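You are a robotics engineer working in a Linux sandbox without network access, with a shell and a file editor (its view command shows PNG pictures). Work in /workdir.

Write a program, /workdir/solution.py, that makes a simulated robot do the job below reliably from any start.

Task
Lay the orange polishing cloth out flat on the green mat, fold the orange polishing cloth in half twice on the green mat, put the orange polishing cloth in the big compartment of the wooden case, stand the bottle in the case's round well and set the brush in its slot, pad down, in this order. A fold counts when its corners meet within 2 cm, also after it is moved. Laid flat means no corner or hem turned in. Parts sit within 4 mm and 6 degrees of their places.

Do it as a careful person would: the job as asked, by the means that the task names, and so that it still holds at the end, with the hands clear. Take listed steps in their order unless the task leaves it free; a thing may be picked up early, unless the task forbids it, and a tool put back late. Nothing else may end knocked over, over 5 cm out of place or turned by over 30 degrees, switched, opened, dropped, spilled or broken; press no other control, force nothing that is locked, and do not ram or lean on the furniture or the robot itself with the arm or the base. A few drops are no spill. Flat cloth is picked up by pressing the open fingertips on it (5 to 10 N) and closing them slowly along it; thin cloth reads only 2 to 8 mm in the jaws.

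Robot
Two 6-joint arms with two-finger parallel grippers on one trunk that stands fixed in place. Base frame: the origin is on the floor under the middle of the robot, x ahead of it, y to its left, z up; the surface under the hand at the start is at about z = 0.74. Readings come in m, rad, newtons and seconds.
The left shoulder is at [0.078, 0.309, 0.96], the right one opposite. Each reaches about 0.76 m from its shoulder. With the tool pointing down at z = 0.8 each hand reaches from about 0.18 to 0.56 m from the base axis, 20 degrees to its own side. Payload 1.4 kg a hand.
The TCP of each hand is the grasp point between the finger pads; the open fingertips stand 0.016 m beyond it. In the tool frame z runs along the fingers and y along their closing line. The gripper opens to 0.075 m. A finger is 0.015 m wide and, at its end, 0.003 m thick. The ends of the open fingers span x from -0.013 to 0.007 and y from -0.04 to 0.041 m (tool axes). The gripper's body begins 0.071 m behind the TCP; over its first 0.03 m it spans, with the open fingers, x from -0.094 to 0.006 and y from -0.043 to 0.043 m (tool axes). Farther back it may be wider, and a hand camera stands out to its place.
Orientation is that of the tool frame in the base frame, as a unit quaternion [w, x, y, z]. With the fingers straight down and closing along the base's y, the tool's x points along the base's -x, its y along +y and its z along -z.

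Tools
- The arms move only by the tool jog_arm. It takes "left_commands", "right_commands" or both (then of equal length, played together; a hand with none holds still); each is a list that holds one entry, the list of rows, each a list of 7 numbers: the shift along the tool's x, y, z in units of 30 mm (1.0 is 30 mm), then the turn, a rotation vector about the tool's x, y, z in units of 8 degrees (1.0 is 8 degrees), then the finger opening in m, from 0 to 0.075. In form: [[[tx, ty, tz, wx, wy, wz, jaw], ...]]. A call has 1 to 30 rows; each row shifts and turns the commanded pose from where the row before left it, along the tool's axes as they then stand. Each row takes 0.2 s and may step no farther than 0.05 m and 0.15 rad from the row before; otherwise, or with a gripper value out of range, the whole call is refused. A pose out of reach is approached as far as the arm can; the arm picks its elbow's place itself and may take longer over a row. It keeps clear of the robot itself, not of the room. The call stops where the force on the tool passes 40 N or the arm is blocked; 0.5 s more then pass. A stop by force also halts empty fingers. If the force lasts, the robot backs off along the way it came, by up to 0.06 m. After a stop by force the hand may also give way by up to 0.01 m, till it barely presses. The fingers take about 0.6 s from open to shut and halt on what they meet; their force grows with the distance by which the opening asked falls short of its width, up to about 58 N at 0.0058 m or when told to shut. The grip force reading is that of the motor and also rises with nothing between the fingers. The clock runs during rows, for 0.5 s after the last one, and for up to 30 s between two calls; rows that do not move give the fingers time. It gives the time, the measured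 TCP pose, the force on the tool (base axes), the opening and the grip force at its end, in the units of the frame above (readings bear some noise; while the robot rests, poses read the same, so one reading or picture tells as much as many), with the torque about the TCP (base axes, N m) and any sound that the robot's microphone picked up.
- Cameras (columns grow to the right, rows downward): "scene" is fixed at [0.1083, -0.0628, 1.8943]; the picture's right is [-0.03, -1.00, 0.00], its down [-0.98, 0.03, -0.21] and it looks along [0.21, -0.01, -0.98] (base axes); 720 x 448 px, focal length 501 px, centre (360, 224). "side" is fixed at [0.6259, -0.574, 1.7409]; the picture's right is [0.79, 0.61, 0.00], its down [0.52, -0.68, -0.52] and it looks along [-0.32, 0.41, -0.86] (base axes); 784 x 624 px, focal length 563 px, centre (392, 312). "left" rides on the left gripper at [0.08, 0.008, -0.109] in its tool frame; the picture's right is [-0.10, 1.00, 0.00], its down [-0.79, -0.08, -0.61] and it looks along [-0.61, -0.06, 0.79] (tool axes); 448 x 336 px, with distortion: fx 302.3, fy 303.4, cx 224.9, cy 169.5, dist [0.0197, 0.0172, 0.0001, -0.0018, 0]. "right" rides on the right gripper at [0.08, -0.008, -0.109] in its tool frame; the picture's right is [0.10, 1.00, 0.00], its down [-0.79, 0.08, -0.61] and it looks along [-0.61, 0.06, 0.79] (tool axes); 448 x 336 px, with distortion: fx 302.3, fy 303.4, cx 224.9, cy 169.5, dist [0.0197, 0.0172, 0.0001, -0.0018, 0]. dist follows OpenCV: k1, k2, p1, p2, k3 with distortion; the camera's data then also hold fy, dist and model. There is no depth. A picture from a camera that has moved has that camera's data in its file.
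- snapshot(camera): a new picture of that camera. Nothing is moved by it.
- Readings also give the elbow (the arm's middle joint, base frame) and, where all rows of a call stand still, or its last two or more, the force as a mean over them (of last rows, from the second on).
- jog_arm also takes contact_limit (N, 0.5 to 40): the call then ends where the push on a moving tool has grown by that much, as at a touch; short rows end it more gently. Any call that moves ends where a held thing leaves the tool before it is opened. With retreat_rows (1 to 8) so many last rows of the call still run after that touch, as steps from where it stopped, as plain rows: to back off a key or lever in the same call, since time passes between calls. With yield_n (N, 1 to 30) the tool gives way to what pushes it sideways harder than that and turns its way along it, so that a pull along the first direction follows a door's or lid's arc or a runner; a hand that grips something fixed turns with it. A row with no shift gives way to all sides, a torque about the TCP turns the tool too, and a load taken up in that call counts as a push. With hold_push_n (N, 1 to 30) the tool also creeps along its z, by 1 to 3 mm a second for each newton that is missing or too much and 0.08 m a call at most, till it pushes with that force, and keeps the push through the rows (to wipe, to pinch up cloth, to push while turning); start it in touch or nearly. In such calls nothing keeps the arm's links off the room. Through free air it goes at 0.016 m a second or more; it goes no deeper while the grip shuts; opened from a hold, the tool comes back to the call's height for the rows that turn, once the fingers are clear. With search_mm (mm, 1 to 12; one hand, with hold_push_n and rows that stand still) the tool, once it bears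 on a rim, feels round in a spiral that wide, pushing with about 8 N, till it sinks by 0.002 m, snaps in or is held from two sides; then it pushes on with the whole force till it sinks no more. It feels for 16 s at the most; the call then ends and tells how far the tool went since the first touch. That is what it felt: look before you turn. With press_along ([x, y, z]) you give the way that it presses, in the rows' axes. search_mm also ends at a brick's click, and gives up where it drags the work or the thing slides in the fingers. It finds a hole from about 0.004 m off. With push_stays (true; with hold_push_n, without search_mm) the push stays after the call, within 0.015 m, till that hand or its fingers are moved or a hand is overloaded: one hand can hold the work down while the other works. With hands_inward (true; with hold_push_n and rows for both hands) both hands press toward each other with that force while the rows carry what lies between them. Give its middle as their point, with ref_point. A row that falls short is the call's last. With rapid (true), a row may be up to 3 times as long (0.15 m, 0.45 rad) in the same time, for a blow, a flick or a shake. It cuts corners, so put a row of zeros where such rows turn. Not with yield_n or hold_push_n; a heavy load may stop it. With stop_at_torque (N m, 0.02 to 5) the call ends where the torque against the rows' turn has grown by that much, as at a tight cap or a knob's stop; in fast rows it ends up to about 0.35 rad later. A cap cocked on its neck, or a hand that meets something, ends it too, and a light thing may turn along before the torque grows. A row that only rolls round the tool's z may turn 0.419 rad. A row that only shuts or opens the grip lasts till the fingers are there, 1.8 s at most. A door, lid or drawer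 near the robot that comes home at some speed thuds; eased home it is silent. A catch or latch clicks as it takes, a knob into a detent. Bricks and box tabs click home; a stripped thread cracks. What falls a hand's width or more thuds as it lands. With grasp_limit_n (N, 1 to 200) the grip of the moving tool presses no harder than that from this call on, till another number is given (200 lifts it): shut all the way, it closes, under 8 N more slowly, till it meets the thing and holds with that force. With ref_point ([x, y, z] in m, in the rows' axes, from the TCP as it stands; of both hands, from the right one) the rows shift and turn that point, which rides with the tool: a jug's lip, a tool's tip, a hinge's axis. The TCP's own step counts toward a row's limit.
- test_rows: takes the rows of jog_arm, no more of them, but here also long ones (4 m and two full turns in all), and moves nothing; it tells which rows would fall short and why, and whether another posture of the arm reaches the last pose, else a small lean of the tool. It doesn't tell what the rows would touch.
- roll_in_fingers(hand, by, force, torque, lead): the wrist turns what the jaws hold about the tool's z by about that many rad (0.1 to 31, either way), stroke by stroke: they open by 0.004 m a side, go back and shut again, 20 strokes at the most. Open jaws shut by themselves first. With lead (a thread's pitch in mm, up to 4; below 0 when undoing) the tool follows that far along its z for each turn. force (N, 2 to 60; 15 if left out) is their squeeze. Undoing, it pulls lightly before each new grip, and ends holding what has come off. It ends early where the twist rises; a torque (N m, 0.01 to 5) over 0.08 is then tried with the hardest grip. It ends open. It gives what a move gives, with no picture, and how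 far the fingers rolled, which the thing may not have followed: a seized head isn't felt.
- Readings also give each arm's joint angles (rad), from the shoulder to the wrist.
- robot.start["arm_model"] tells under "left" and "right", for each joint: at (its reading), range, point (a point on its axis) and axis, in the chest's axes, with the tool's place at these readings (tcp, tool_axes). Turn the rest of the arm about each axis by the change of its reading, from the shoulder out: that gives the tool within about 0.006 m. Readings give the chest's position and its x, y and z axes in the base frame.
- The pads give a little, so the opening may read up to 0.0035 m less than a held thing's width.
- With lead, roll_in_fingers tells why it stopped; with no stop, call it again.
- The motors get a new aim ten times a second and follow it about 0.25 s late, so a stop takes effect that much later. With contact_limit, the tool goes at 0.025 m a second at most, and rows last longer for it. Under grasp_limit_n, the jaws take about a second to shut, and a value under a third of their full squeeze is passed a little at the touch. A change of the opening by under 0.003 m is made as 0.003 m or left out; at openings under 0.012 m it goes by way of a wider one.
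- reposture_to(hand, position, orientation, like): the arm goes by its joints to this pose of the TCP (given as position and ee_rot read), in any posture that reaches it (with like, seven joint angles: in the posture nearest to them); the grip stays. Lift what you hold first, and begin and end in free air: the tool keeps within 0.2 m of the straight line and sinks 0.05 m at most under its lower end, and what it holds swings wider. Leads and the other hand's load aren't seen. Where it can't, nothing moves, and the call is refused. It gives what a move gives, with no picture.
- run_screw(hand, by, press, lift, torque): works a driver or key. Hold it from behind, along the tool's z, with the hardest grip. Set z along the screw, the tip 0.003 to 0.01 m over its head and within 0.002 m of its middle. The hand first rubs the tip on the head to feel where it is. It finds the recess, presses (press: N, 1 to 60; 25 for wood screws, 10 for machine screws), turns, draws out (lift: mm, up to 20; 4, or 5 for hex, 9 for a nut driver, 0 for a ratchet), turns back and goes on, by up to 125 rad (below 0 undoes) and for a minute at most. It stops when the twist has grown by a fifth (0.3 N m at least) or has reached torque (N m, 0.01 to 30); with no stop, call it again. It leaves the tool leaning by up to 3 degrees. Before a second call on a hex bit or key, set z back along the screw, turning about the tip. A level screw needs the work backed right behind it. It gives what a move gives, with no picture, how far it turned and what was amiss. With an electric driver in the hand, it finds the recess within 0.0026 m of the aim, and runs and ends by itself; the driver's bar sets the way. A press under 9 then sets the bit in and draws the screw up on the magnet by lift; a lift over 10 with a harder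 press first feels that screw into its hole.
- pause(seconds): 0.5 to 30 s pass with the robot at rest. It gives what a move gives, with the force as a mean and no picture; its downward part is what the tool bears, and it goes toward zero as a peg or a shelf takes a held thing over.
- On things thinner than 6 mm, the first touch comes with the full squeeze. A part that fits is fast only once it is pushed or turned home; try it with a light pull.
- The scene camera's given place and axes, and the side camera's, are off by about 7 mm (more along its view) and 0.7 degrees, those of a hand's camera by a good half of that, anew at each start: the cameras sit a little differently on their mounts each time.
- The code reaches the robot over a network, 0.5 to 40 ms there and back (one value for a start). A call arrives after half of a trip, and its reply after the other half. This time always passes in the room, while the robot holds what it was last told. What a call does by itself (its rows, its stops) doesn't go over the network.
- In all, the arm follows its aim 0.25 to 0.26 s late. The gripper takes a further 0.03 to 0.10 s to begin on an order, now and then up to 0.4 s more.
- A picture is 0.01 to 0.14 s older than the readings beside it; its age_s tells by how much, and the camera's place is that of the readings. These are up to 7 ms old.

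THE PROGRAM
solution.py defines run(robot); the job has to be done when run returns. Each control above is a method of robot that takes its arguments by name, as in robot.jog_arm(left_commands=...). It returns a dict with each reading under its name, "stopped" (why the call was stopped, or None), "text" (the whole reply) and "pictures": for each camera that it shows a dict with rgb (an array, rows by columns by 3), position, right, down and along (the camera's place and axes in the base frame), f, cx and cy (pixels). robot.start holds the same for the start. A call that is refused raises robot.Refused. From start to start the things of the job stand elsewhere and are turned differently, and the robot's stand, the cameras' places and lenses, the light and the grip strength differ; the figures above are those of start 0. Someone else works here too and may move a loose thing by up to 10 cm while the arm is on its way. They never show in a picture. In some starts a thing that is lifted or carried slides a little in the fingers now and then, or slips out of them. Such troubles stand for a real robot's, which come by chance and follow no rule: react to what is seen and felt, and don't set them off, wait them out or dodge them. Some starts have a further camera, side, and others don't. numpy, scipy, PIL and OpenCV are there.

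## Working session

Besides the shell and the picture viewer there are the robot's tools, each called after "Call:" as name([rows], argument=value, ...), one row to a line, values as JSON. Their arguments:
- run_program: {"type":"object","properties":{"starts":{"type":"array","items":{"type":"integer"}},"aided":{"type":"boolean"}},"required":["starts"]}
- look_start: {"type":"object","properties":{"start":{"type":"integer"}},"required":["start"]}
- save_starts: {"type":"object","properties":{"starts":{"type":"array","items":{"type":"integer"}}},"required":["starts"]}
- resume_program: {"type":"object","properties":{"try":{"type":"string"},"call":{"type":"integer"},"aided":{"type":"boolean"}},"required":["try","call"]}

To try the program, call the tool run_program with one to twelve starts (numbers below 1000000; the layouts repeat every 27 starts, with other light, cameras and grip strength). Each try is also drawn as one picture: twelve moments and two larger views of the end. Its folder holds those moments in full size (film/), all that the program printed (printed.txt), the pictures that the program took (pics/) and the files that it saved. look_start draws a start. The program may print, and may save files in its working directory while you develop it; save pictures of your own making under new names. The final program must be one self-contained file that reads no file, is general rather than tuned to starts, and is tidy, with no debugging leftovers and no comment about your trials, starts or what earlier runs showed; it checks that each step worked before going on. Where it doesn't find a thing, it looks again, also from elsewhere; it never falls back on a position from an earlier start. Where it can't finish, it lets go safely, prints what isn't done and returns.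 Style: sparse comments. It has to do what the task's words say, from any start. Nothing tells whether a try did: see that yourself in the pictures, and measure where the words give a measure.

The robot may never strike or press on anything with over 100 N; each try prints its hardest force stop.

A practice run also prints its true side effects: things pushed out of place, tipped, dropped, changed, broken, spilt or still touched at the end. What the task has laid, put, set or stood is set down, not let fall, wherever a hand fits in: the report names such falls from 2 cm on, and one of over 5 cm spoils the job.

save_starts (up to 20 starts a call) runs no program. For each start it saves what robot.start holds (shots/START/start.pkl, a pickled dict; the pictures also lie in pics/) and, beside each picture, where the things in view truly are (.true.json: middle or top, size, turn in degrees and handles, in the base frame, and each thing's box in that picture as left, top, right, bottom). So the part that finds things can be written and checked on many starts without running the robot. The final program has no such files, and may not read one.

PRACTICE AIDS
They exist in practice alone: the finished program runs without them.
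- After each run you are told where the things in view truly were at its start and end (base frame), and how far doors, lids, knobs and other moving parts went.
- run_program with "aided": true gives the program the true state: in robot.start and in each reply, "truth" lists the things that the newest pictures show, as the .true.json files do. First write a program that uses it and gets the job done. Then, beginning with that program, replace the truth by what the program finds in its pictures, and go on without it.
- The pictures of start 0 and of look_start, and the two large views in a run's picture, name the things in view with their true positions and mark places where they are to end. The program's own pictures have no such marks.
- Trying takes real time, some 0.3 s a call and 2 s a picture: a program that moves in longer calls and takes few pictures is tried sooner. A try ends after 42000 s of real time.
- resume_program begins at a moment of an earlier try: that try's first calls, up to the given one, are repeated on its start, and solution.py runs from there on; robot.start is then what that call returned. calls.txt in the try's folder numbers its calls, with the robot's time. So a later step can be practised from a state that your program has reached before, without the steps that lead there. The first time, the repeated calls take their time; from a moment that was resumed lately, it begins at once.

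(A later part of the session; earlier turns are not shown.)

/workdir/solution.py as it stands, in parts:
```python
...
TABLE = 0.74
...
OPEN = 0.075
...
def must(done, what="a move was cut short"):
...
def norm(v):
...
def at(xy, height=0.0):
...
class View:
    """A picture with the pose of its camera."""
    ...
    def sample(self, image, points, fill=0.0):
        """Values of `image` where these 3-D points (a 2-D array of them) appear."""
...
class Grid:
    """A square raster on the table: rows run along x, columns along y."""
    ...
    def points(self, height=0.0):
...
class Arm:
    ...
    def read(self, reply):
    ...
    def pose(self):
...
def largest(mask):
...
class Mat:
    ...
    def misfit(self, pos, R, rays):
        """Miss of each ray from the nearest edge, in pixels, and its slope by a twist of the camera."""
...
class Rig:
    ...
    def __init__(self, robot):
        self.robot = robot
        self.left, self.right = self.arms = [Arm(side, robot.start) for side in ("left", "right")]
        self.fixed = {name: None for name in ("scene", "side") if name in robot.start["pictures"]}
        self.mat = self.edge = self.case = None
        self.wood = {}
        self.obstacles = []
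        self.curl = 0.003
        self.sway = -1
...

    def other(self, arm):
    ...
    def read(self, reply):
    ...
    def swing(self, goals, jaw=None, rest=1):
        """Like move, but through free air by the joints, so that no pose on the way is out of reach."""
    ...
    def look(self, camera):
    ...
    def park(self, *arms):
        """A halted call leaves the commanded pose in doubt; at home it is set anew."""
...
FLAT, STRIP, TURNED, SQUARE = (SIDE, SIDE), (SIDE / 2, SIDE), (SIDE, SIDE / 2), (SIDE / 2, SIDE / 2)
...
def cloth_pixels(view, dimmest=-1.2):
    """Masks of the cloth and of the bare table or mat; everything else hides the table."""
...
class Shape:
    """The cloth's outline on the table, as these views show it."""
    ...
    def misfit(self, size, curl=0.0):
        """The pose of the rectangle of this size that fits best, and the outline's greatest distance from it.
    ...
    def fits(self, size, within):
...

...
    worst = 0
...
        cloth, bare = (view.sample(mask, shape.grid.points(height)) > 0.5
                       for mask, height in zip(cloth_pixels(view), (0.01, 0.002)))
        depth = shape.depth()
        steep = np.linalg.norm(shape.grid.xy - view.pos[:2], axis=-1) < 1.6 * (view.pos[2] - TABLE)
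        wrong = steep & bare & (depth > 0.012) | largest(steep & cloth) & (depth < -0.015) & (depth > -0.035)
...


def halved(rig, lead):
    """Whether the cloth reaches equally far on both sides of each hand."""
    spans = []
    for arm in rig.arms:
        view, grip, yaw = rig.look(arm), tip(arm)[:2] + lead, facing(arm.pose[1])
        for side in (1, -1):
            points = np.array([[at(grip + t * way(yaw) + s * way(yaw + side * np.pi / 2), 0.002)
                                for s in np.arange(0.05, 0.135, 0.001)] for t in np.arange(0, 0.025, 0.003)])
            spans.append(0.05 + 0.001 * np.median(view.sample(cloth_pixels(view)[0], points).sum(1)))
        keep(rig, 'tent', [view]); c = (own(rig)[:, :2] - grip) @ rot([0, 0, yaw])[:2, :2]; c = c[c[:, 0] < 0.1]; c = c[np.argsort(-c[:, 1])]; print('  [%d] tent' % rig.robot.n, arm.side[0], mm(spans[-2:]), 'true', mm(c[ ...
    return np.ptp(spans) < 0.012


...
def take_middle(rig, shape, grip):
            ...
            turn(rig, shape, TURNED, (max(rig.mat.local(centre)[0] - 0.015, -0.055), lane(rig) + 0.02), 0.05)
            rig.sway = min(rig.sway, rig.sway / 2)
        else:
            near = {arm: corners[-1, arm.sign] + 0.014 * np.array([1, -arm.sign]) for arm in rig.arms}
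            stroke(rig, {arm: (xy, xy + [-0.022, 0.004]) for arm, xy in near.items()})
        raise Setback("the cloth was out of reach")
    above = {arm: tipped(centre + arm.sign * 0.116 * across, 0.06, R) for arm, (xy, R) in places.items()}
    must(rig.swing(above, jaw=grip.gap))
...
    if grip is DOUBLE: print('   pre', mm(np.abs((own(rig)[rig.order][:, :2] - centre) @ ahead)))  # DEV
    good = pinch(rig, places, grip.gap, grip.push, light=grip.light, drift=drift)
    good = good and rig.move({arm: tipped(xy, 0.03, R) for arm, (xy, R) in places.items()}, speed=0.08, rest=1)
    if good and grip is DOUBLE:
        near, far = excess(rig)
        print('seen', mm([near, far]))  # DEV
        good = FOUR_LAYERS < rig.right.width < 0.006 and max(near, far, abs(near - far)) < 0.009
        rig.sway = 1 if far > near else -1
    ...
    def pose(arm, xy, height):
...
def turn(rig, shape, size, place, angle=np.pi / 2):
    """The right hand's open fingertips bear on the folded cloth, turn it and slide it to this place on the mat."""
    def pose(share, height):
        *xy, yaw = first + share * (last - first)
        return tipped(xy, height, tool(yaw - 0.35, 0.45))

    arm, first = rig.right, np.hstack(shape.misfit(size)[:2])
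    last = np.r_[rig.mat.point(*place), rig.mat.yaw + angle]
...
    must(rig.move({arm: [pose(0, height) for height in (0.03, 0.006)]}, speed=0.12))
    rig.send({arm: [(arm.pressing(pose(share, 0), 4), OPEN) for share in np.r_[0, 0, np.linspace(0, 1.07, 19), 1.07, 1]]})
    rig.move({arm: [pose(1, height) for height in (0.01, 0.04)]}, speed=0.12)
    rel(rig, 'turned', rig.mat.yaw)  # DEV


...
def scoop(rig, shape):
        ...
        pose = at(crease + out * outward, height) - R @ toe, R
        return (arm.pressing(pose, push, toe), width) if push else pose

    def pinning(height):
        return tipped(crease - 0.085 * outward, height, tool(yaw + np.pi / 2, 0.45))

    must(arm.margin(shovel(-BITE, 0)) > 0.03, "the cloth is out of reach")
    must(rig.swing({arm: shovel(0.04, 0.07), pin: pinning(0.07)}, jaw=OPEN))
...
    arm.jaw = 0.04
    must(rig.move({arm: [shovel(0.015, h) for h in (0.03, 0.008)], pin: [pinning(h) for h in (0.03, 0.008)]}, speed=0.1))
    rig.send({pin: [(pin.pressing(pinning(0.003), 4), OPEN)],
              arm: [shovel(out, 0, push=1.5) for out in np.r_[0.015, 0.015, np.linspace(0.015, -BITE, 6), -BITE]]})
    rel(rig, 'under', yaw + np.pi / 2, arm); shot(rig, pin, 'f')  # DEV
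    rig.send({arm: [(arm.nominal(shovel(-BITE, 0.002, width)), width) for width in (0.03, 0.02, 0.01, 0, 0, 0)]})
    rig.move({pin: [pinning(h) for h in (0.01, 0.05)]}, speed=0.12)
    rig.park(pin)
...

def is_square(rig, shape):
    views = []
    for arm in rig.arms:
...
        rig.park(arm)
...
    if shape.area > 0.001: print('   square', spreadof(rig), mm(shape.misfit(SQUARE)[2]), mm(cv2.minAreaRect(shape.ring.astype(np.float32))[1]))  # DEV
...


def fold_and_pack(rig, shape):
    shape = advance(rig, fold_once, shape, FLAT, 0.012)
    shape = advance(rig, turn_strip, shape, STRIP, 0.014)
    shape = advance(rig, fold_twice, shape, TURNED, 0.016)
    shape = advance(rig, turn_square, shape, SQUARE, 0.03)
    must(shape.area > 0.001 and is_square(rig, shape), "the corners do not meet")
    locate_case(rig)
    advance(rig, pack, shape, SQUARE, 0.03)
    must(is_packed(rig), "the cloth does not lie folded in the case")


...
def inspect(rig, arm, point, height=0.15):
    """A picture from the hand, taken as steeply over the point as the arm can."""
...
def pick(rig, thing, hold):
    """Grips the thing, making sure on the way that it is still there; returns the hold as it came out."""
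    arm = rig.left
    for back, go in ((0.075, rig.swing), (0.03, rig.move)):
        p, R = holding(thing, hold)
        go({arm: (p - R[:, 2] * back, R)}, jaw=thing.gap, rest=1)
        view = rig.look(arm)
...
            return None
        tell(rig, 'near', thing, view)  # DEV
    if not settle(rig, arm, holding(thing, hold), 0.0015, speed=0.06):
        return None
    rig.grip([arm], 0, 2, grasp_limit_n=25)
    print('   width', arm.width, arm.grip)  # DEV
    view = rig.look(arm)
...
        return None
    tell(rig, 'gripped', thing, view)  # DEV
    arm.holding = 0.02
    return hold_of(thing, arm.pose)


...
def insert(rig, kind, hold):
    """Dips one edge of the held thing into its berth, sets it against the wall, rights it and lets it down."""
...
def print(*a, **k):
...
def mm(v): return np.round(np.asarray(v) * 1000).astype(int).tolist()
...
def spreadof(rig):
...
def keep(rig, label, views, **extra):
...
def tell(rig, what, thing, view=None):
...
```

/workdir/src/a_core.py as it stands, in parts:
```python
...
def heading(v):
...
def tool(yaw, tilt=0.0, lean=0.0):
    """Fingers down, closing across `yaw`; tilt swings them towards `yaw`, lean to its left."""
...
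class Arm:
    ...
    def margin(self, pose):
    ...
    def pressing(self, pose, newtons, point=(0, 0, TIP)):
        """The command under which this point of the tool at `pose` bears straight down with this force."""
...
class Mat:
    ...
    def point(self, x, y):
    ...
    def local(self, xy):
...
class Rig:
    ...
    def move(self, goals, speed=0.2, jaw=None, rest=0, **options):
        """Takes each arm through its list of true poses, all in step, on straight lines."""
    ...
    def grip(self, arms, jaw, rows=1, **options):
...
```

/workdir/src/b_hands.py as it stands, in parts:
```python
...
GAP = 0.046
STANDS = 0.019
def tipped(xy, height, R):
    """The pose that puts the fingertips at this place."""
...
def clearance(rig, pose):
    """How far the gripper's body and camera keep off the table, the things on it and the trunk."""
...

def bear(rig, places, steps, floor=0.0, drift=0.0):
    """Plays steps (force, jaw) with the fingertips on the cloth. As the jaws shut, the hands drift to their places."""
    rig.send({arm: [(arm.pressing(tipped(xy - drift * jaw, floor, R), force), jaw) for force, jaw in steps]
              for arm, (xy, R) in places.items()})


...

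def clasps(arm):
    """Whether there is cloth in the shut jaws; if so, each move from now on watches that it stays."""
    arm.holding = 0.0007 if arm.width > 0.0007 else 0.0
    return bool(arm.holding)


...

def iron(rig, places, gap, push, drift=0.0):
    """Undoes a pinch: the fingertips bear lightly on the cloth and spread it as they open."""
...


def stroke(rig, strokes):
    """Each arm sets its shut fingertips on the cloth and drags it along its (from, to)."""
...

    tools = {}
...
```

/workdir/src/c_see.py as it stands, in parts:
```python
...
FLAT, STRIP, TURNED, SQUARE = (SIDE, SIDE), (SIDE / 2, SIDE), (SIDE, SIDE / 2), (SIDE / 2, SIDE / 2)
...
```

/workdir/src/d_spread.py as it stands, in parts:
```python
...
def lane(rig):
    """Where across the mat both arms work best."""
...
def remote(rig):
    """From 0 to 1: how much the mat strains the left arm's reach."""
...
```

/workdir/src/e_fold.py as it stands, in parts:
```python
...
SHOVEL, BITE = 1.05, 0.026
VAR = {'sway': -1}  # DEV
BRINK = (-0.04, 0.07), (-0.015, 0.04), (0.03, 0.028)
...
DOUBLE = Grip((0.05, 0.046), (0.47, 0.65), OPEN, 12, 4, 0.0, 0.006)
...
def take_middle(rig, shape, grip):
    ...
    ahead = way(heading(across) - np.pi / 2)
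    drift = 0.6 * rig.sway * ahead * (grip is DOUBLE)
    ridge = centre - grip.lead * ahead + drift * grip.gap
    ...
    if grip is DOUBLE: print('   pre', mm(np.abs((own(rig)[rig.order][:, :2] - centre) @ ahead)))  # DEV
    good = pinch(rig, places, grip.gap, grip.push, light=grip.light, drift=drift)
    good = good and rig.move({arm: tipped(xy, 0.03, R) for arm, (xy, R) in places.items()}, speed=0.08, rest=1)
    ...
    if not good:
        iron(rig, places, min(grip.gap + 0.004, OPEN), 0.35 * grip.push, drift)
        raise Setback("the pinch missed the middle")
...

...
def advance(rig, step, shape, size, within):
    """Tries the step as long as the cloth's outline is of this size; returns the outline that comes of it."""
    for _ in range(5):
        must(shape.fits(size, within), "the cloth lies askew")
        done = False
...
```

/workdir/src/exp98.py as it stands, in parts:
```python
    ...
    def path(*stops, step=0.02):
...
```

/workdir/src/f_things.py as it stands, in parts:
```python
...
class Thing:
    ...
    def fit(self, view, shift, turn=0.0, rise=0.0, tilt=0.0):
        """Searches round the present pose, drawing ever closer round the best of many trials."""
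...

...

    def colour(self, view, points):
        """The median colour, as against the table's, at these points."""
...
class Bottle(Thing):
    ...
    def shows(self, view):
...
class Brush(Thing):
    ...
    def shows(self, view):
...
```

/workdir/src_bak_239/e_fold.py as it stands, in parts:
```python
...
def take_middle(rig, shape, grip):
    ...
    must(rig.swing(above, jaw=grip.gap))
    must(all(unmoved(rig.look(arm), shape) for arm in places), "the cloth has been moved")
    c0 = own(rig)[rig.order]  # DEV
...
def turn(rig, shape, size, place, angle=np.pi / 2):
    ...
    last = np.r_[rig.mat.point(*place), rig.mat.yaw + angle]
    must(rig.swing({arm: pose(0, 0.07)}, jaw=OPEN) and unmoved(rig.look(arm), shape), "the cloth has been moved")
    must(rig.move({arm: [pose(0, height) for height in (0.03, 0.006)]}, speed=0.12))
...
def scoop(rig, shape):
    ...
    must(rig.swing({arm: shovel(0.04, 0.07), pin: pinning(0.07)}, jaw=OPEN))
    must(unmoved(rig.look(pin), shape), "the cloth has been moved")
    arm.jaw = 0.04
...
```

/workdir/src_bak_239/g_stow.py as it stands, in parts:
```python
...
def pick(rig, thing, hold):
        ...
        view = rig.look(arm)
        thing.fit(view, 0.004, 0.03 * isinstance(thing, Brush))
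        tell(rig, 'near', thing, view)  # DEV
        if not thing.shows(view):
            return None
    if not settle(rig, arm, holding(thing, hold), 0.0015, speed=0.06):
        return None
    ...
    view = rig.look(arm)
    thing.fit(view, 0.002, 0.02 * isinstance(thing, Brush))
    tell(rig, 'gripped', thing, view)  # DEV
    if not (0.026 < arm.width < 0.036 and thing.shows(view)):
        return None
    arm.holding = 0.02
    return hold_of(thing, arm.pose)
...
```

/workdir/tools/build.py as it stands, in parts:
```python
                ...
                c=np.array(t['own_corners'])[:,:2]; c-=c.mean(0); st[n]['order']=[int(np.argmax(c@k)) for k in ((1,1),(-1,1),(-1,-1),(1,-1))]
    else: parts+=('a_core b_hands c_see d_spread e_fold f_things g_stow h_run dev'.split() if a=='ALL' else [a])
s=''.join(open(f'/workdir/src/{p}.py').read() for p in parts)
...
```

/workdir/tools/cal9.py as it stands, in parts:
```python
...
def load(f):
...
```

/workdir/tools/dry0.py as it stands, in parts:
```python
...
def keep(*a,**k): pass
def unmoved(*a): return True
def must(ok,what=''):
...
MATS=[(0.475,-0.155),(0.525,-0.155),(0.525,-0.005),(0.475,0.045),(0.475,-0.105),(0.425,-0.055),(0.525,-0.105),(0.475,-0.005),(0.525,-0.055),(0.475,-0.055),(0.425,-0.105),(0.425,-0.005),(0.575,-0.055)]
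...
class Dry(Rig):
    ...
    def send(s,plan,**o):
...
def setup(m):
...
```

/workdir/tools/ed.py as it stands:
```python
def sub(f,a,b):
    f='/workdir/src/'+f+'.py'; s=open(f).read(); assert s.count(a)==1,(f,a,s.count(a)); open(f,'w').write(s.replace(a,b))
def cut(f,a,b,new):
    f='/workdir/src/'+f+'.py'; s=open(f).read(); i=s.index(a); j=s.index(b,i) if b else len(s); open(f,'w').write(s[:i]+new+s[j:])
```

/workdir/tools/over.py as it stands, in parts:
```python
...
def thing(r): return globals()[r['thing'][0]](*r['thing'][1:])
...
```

View /workdir/view/t.png

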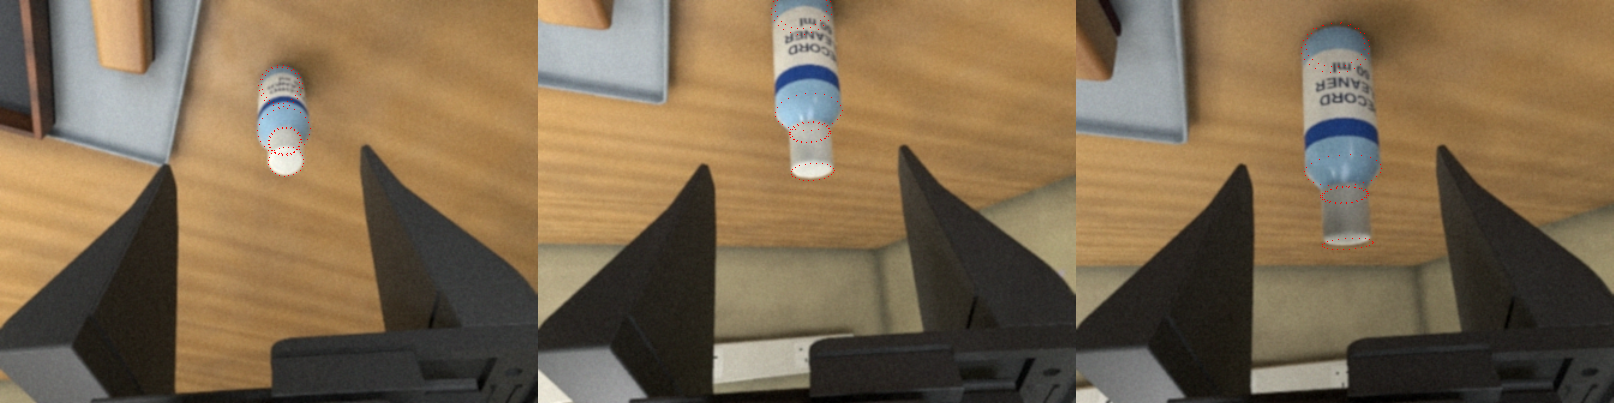

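```bash
cd /workdir && python3 - <<'EOF'
exec(open('tools/ed.py').read())
sub('g_stow','''        thing.fit(view, 0.004, 0.03 * isinstance(thing, Brush))
        tell(rig, 'near', thing, view)  # DEV
        if not thing.shows(view):
            return None
''','''        if not thing.refound(view, 0.004):
            return None
        tell(rig, 'near', thing, view)  # DEV
''')
sub('g_stow','''    thing.fit(view, 0.002, 0.02 * isinstance(thing, Brush))
    tell(rig, 'gripped', thing, view)  # DEV
    if not (0.026 < arm.width < 0.036 and thing.shows(view)):
        return None
''','''    if not (0.026 < arm.width < 0.036 and thing.refound(view, 0.002)):
        return None
    tell(rig, 'gripped', thing, view)  # DEV
''')
sub('f_things','''    def colour(self, view, points):''','''    def refound(self, view, shift):
        turn = (0.01 + 5 * shift) * isinstance(self, Brush)
        return self.fit(view, shift, turn).shows(view) or self.fit(view, 0.003, turn, 0.004, 0.04).shows(view)

    def colour(self, view, points):''')
cut('e_fold','def unmoved(','def halved(','''def check_unmoved(rig, shape, *arms):
    """The hands' cameras have to find the cloth where the survey did. Parts that stand up look displaced to them,
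    so each alarm in a row takes more."""
    worst = 0
    for view in map(rig.look, arms):
        cloth, bare = (view.sample(mask, shape.grid.points(height)) > 0.5
                       for mask, height in zip(cloth_pixels(view), (0.01, 0.002)))
        depth = shape.depth()
        steep = np.linalg.norm(shape.grid.xy - view.pos[:2], axis=-1) < 1.6 * (view.pos[2] - TABLE)
        wrong = steep & bare & (depth > 0.012) | largest(steep & cloth) & (depth < -0.015) & (depth > -0.035)
        worst = max(worst, wrong.sum() * shape.grid.step ** 2)
    if worst > 3e-4: print('   unmoved', int(worst * 1e6))  # DEV
    rig.alarms = rig.alarms + 1 if worst > 0.001 * (1 + rig.alarms) else 0
    must(not rig.alarms, "the cloth has been moved")


''')
sub('e_fold','''    must(all(unmoved(rig.look(arm), shape) for arm in places), "the cloth has been moved")''','''    check_unmoved(rig, shape, *rig.arms)''')
sub('e_fold','''    must(rig.swing({arm: pose(0, 0.07)}, jaw=OPEN) and unmoved(rig.look(arm), shape), "the cloth has been moved")''','''    must(rig.swing({arm: pose(0, 0.07)}, jaw=OPEN))
    check_unmoved(rig, shape, arm)''')
sub('e_fold','''    must(unmoved(rig.look(pin), shape), "the cloth has been moved")''','''    check_unmoved(rig, shape, pin)''')
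sub('a_core','        self.sway = -1\n','        self.sway = -1\n        self.alarms = 0\n')
cut('e_fold','def is_square(','def fold_and_pack','''def is_square(rig, shape):
    views = []
    for arm in rig.arms:
        arm.jaw = OPEN
        views.append(inspect(rig, arm, at(shape.centre), 0.24))
        rig.park(arm)
    keep(rig, 'sq', views)  # DEV
    shape = Shape(views, Grid(shape.centre, 0.14, 0.001), rig.obstacles, 0.003)
    if shape.area > 0.001: print('   square', spreadof(rig), mm(shape.misfit(SQUARE)[2]), mm(cv2.minAreaRect(shape.ring.astype(np.float32))[1]))  # DEV
    return shape.fits(SQUARE, 0.012)


''')
EOF
python3 tools/build.py $(cat tools/ALL) exp92; cat > /tmp/t.py <<'EOF'
import sys,glob,pickle,os
sys.path.insert(0,'/workdir')
import numpy as np, solution as S
from solution import *
from builtins import print
for f in sorted(glob.glob('/workdir/runs/210_start90/d[0-9]*.pkl'))[-12:]:
    z=pickle.load(open(f,'rb'))
    if z['label']=='gripped':
        v=View.__new__(View); v.__dict__.update(z['views'][0]); t=Bottle(*z['thing'][1:]); p=t.p.copy(); print(t.refound(v,0.002),t.score,mm(t.p-p),t.R[:,2])
EOF
cd /tmp && python3 t.py; cd /workdir; python3 tools/dry9.py 2>&1 | tail -15 | cut -c1-160; sed -n '135,191p' src/f_things.py
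```

```text
True 0.6414361956566682 [5, 2, -4] [0.009 0.003 1.   ]
True 0.6528231687252392 [5, 2, -4] [0.008 0.006 1.   ]
True 0.6452428552507022 [5, 2, -4] [0.004 0.009 1.   ]
Traceback (most recent call last):
  File "/workdir/tools/dry9.py", line 7, in <module>
    turn_strip(rig,Sh(rig.mat.point(-0.06,lane(rig)),0,STRIP)); rig.park(); cur.clear()
    ~~~~~~~~~~^^^^^^^^^^^^^^^^^^^^^^^^^^^^^^^^^^^^^^^^^^^^^^^^
  File "<string>", line 1648, in turn_strip
  File "<string>", line 1639, in turn
  File "<string>", line 1520, in check_unmoved
  File "<string>", line 887, in cloth_pixels
AttributeError: 'NoneType' object has no attribute 'rgb'
        ((0.048, 0.015), 0), ((0.0465, 0.015), 0.026), ((0.0465, 0.0124), 0.029), ((0.044, 0.01), 0.0302))])

    def edges(self, eye):
        return np.vstack([silhouette(self.bulk, eye), turned_to(segments(frame((0.0475, 0.0143), 0.006)), eye, -1)])

    def shows(self, view):
        red, yellow, light = self.colour(view, np.linspace((-0.04, 0, 0.03), (0.04, 0, 0.03), 9))
        print('      back %.2f %.2f %.2f  %.2f %.2f' % (red, yellow, light, self.score, self.faintest))  # DEV
        return self.score > 0.5 and self.faintest > 0.25 and abs(red - 0.3 * yellow) < 0.12 and yellow > -0.2


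def patches(grid, mask, size, rim, count):
    """The likeliest places and yaws of a rectangle that is filled by the mask and stands apart from the rest of it."""
    kernel = Grid((0, 0), int((norm(size) / 2 + rim) / grid.step + 1) * grid.step, grid.step)
    yaws, scores = np.arange(-np.pi / 2, np.pi / 2, np.pi / 36), []
    for yaw in yaws:
        over = (np.abs(kernel.xy @ rot([0, 0, yaw])[:2, :2]) - np.array(size) / 2).max(-1)
        inner, outer = over < 0, (over > 0) & (over < rim)
        scores.append(cv2.filter2D(mask.astype(np.float32), -1, inner / inner.sum() - outer / outer.sum()))
    best = np.max(scores, 0)
    peaks = np.argwhere((best == ndi.maximum_filter(best, 9)) & (best > 0))
    peaks = sorted(map(tuple, peaks), key=lambda c: -best[c])[:count]
    return [(grid.xy[c], yaws[np.argmax([s[c] for s in scores])], best[c]) for c in peaks]


def plan_view(rig, view, height):
    grid = Grid(rig.mat.point(0, 0.25), 0.52, 0.004)
    return grid, np.moveaxis(view.sample(chroma(view.rgb) - view.wood, grid.points(height), np.nan), -1, 0)


def support(rig, xy):
    """The height at which a thing stands at this place."""
    local = rig.case.local(xy)
    if norm(local - WELL) < 0.006 or (np.abs(local - SLOT) < 0.006).all() or (np.abs(local - BAY) < 0.075).all():
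        return FLOOR
    return TRAY if (np.abs(local - TRAY_CENTRE) < TRAY_HALF).all() else 0.0


def find_case(rig, views):
    found = []
    for view in views:
        grid, (red, yellow, light) = plan_view(rig, view, FRAME)
        felt = (light < -0.55) & (red > -0.4) | (red > 0.15)
        found += [Case(at(xy), rot([0, 0, yaw + flip])).fit(view, 0.005, 0.03) for flip in (0, np.pi)
                  for xy, yaw, fill in patches(grid, felt, (0.182, 0.242), 0.016, 2) if fill > 0.35]
    return max((c for c in found if c.cover > 0.7 and c.score > 0.36), key=lambda c: c.score, default=None)


def find_brush(rig, view):
    grid, (red, yellow, light) = plan_view(rig, view, 0.03)
    even = ndi.morphological_gradient(np.nan_to_num(light), 2) < 0.15
    wood = (np.abs(red - 0.3 * yellow) < 0.1) & (yellow > -0.15) & (light > -0.6)
    return [Brush(at(xy, support(rig, xy)), rot([0, 0, yaw])).fit(view, 0.004, 0.06)
            for xy, yaw, fill in patches(grid, wood * (0.6 + 0.4 * even), (0.094, 0.028), 0.012, 6) if fill > 0.1]


def find_bottle(rig, view):
```

```bash
cd /workdir && cat tools/dry9.py | cut -c1-260; grep -n 'unmoved\|halved' tools/dry0.py | cut -c1-200
```

```text
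exec(open('/workdir/tools/dry0.py').read())
def rel(rig,name,*a): say(rig,name)
def take_middle(rig,shape,g):
    rig.swing({a:tipped(rig.mat.point(-0.02,lane(rig)+a.sign*o),0.03,tool(-a.sign*np.pi/2,t)) for a,o,t in zip(rig.arms,g.outs,g.tilts)}); cur.clear()
for m in MATS:
    rig=setup(m); rig.edge=-0.185
    turn_strip(rig,Sh(rig.mat.point(-0.06,lane(rig)),0,STRIP)); rig.park(); cur.clear()
    fold_twice(rig,None); rig.park(); say(rig,'park')
    turn_square(rig,Sh(rig.mat.point(-0.06,lane(rig)),0,SQUARE))
    builtins.print(m,' '.join('%s %.2f/%d%s'%(w.strip()[:2],min(a,b),1000*c,'' if d else '!') for w,a,b,c,d in log),*notes)
13:def unmoved(*a): return True
```

```bash
cd /workdir && sed -i 's/def unmoved/def check_unmoved/' tools/dry0.py && cat > tools/dry14.py <<'EOF'
exec(open('/workdir/tools/dry0.py').read())
for m in MATS:
    rig=setup(m); x0=-0.015-0.02*remote(rig)
    builtins.print(m,[' '.join('%.2f'%a.margin(tipped(rig.mat.point(x0+d,lane(rig)+a.sign*o),0.0,tool(-a.sign*np.pi/2,t))) for a,o,t in zip(rig.arms,DOUBLE.outs,DOUBLE.tilts)) for d in (-0.045,0,0.025,0.045)], [mm(clearance(rig,tipped(rig.mat.point(x0-0.045,lane(rig)+a.sign*o),0.0,tool(-a.sign*np.pi/2,t))).min()) for a,o,t in zip(rig.arms,DOUBLE.outs,DOUBLE.tilts)])
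EOF
python3 tools/dry14.py
```

```text
(0.475, -0.155) ['0.63 0.72', '0.38 0.69', '0.22 0.68', '0.10 0.67'] [-3, 6]
(0.525, -0.155) ['0.36 0.69', '0.08 0.67', '-0.09 0.60', '-0.23 0.46'] [-3, 6]
(0.525, -0.005) ['0.68 0.80', '0.38 0.51', '0.20 0.32', '0.05 0.18'] [-3, 6]
(0.475, 0.045) ['0.99 0.97', '0.73 0.81', '0.58 0.65', '0.44 0.52'] [19, 6]
(0.475, -0.105) ['0.74 0.87', '0.48 0.83', '0.32 0.78', '0.18 0.64'] [-3, 6]
(0.425, -0.055) ['1.12 0.92', '0.94 0.95', '0.80 0.95', '0.68 0.90'] [-3, 6]
(0.525, -0.105) ['0.56 0.84', '0.27 0.73', '0.10 0.56', '-0.04 0.42'] [-3, 6]
(0.475, -0.005) ['0.97 0.97', '0.71 0.83', '0.55 0.67', '0.42 0.54'] [-3, 6]
(0.525, -0.055) ['0.64 0.85', '0.34 0.56', '0.16 0.38', '0.01 0.23'] [-3, 6]
(0.475, -0.055) ['0.91 0.95', '0.65 0.87', '0.49 0.71', '0.36 0.58'] [-3, 6]
(0.425, -0.105) ['0.99 0.85', '0.77 0.87', '0.63 0.85', '0.51 0.83'] [-3, 6]
(0.425, -0.005) ['1.07 0.95', '0.99 0.97', '0.86 0.96', '0.74 0.86'] [-3, 6]
(0.575, -0.055) ['0.43 0.65', '0.11 0.32', '-0.08 0.14', '-0.24 -0.02'] [-3, 6]
```

```bash
cd /workdir && python3 - <<'EOF'
exec(open('tools/ed.py').read())
cut('b_hands','def bear(rig, places','def clasps','''def bear(rig, places, steps, floor=0.0):
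    """Plays steps (force, jaw, shift from the places) with the fingertips on the cloth."""
    rig.send({arm: [(arm.pressing(tipped(xy + shift, floor, R), force), jaw) for force, jaw, shift in steps]
              for arm, (xy, R) in places.items()})


def pinch(rig, places, gap=GAP, push=6.0, floor=0.0, light=None, start=0.0, drift=0.0):
    """Each arm presses its open fingertips on the cloth at `start` from its (xy, orientation) and shuts them as it
    drifts there. Once the ridge stands they press only with the force `light`, so that it stays in their middle."""
    down = {arm: [tipped(xy + start, floor + h, R) for h in (0.03, 0.008)] for arm, (xy, R) in places.items()}
    if not rig.move(down, speed=0.12, jaw=gap):
        return None
    bear(rig, places, [(force, gap, start) for force in np.linspace(0, push, 4)], floor)
    if light:
        steps = [(push, gap, shift) for shift in np.linspace(start, -drift * (gap + 0.03), 5)[1:] if np.any(drift)]
        steps += [(push, jaw, -drift * jaw) for jaw in np.linspace(gap, STANDS, int((gap - STANDS) / 0.005) + 1)]
        bear(rig, places, steps + [(light, STANDS, -drift * STANDS)] * 3, floor)
        bear(rig, places, [(light, jaw, -drift * jaw) for jaw in np.linspace(STANDS, 0, 5)[1:]], floor)
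    else:
        rig.grip(list(places), 0, 4)
    rig.move({arm: tipped(xy, floor + 0.015, R) for arm, (xy, R) in places.items()}, speed=0.1)
    return all([clasps(arm) for arm in places])


''')
cut('b_hands','def iron(','def stroke','''def iron(rig, places, gap, push, start):
    """Undoes a pinch: the fingertips bear lightly on the cloth and spread it as they open."""
    rig.move({arm: tipped(xy, 0.006, R) for arm, (xy, R) in places.items()}, speed=0.1)
    for arm in places:
        arm.holding = 0.0
    bear(rig, places, [(push, t * gap, t * start) for t in (0, 0, 0.25, 0.5, 0.75, 1, 1)])
    rig.move({arm: [tipped(xy + start, h, R) for h in (0.01, 0.04)] for arm, (xy, R) in places.items()}, speed=0.12)


''')
cut('e_fold','    drift = 0.6 * rig.sway','        else:\n            near =','''    drift = 0.5 * rig.sway * ahead * (grip is DOUBLE)
    start = -drift * (grip.gap + 0.025) * (rig.sway < 0)
    places = {arm: (centre - start - grip.lead * ahead + arm.sign * out * across, tool(heading(-arm.sign * across), tilt))
              for arm, out, tilt in zip(rig.arms, grip.outs, grip.tilts)}
    if min(arm.margin(tipped(xy + start, 0, R)) for arm, (xy, R) in places.items()) < 0.04:
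        if grip is DOUBLE:
            turn(rig, shape, TURNED, (rig.mat.local(centre)[0] - 0.01, lane(rig) + 0.02), 0.05)
''')
sub('e_fold','light=grip.light, drift=drift)','light=grip.light, start=start, drift=drift)')
sub('e_fold','0.35 * grip.push, drift)','0.35 * grip.push, start)')
sub('e_fold',"VAR = {'sway': -1}  # DEV","VAR = {}  # DEV")
sub('e_fold','    for _ in range(5):\n        must(shape.fits','    for _ in range(7):\n        must(shape.fits')
EOF
python3 tools/build.py $(cat tools/ALL) exp92; cat > /tmp/t.py <<'EOF'
exec(open('/workdir/tools/dry0.py').read())
rig=setup(MATS[0])
for a in rig.arms: a.width=0.003
pl={a:(rig.mat.point(-0.03,a.sign*0.05),tool(-a.sign*np.pi/2,0.5)) for a in rig.arms}
builtins.print(pinch(rig,pl),pinch(rig,pl,0.04,5,0.003,0.3),pinch(rig,pl,OPEN,12,light=4,start=np.array([0.05,0]),drift=np.array([-0.5,0])),pinch(rig,pl,OPEN,12,light=4,start=np.zeros(2),drift=np.zeros(2)),iron(rig,pl,OPEN,4,np.zeros(2)))
EOF
python3 /tmp/t.py
```

```text
True True True True None
```

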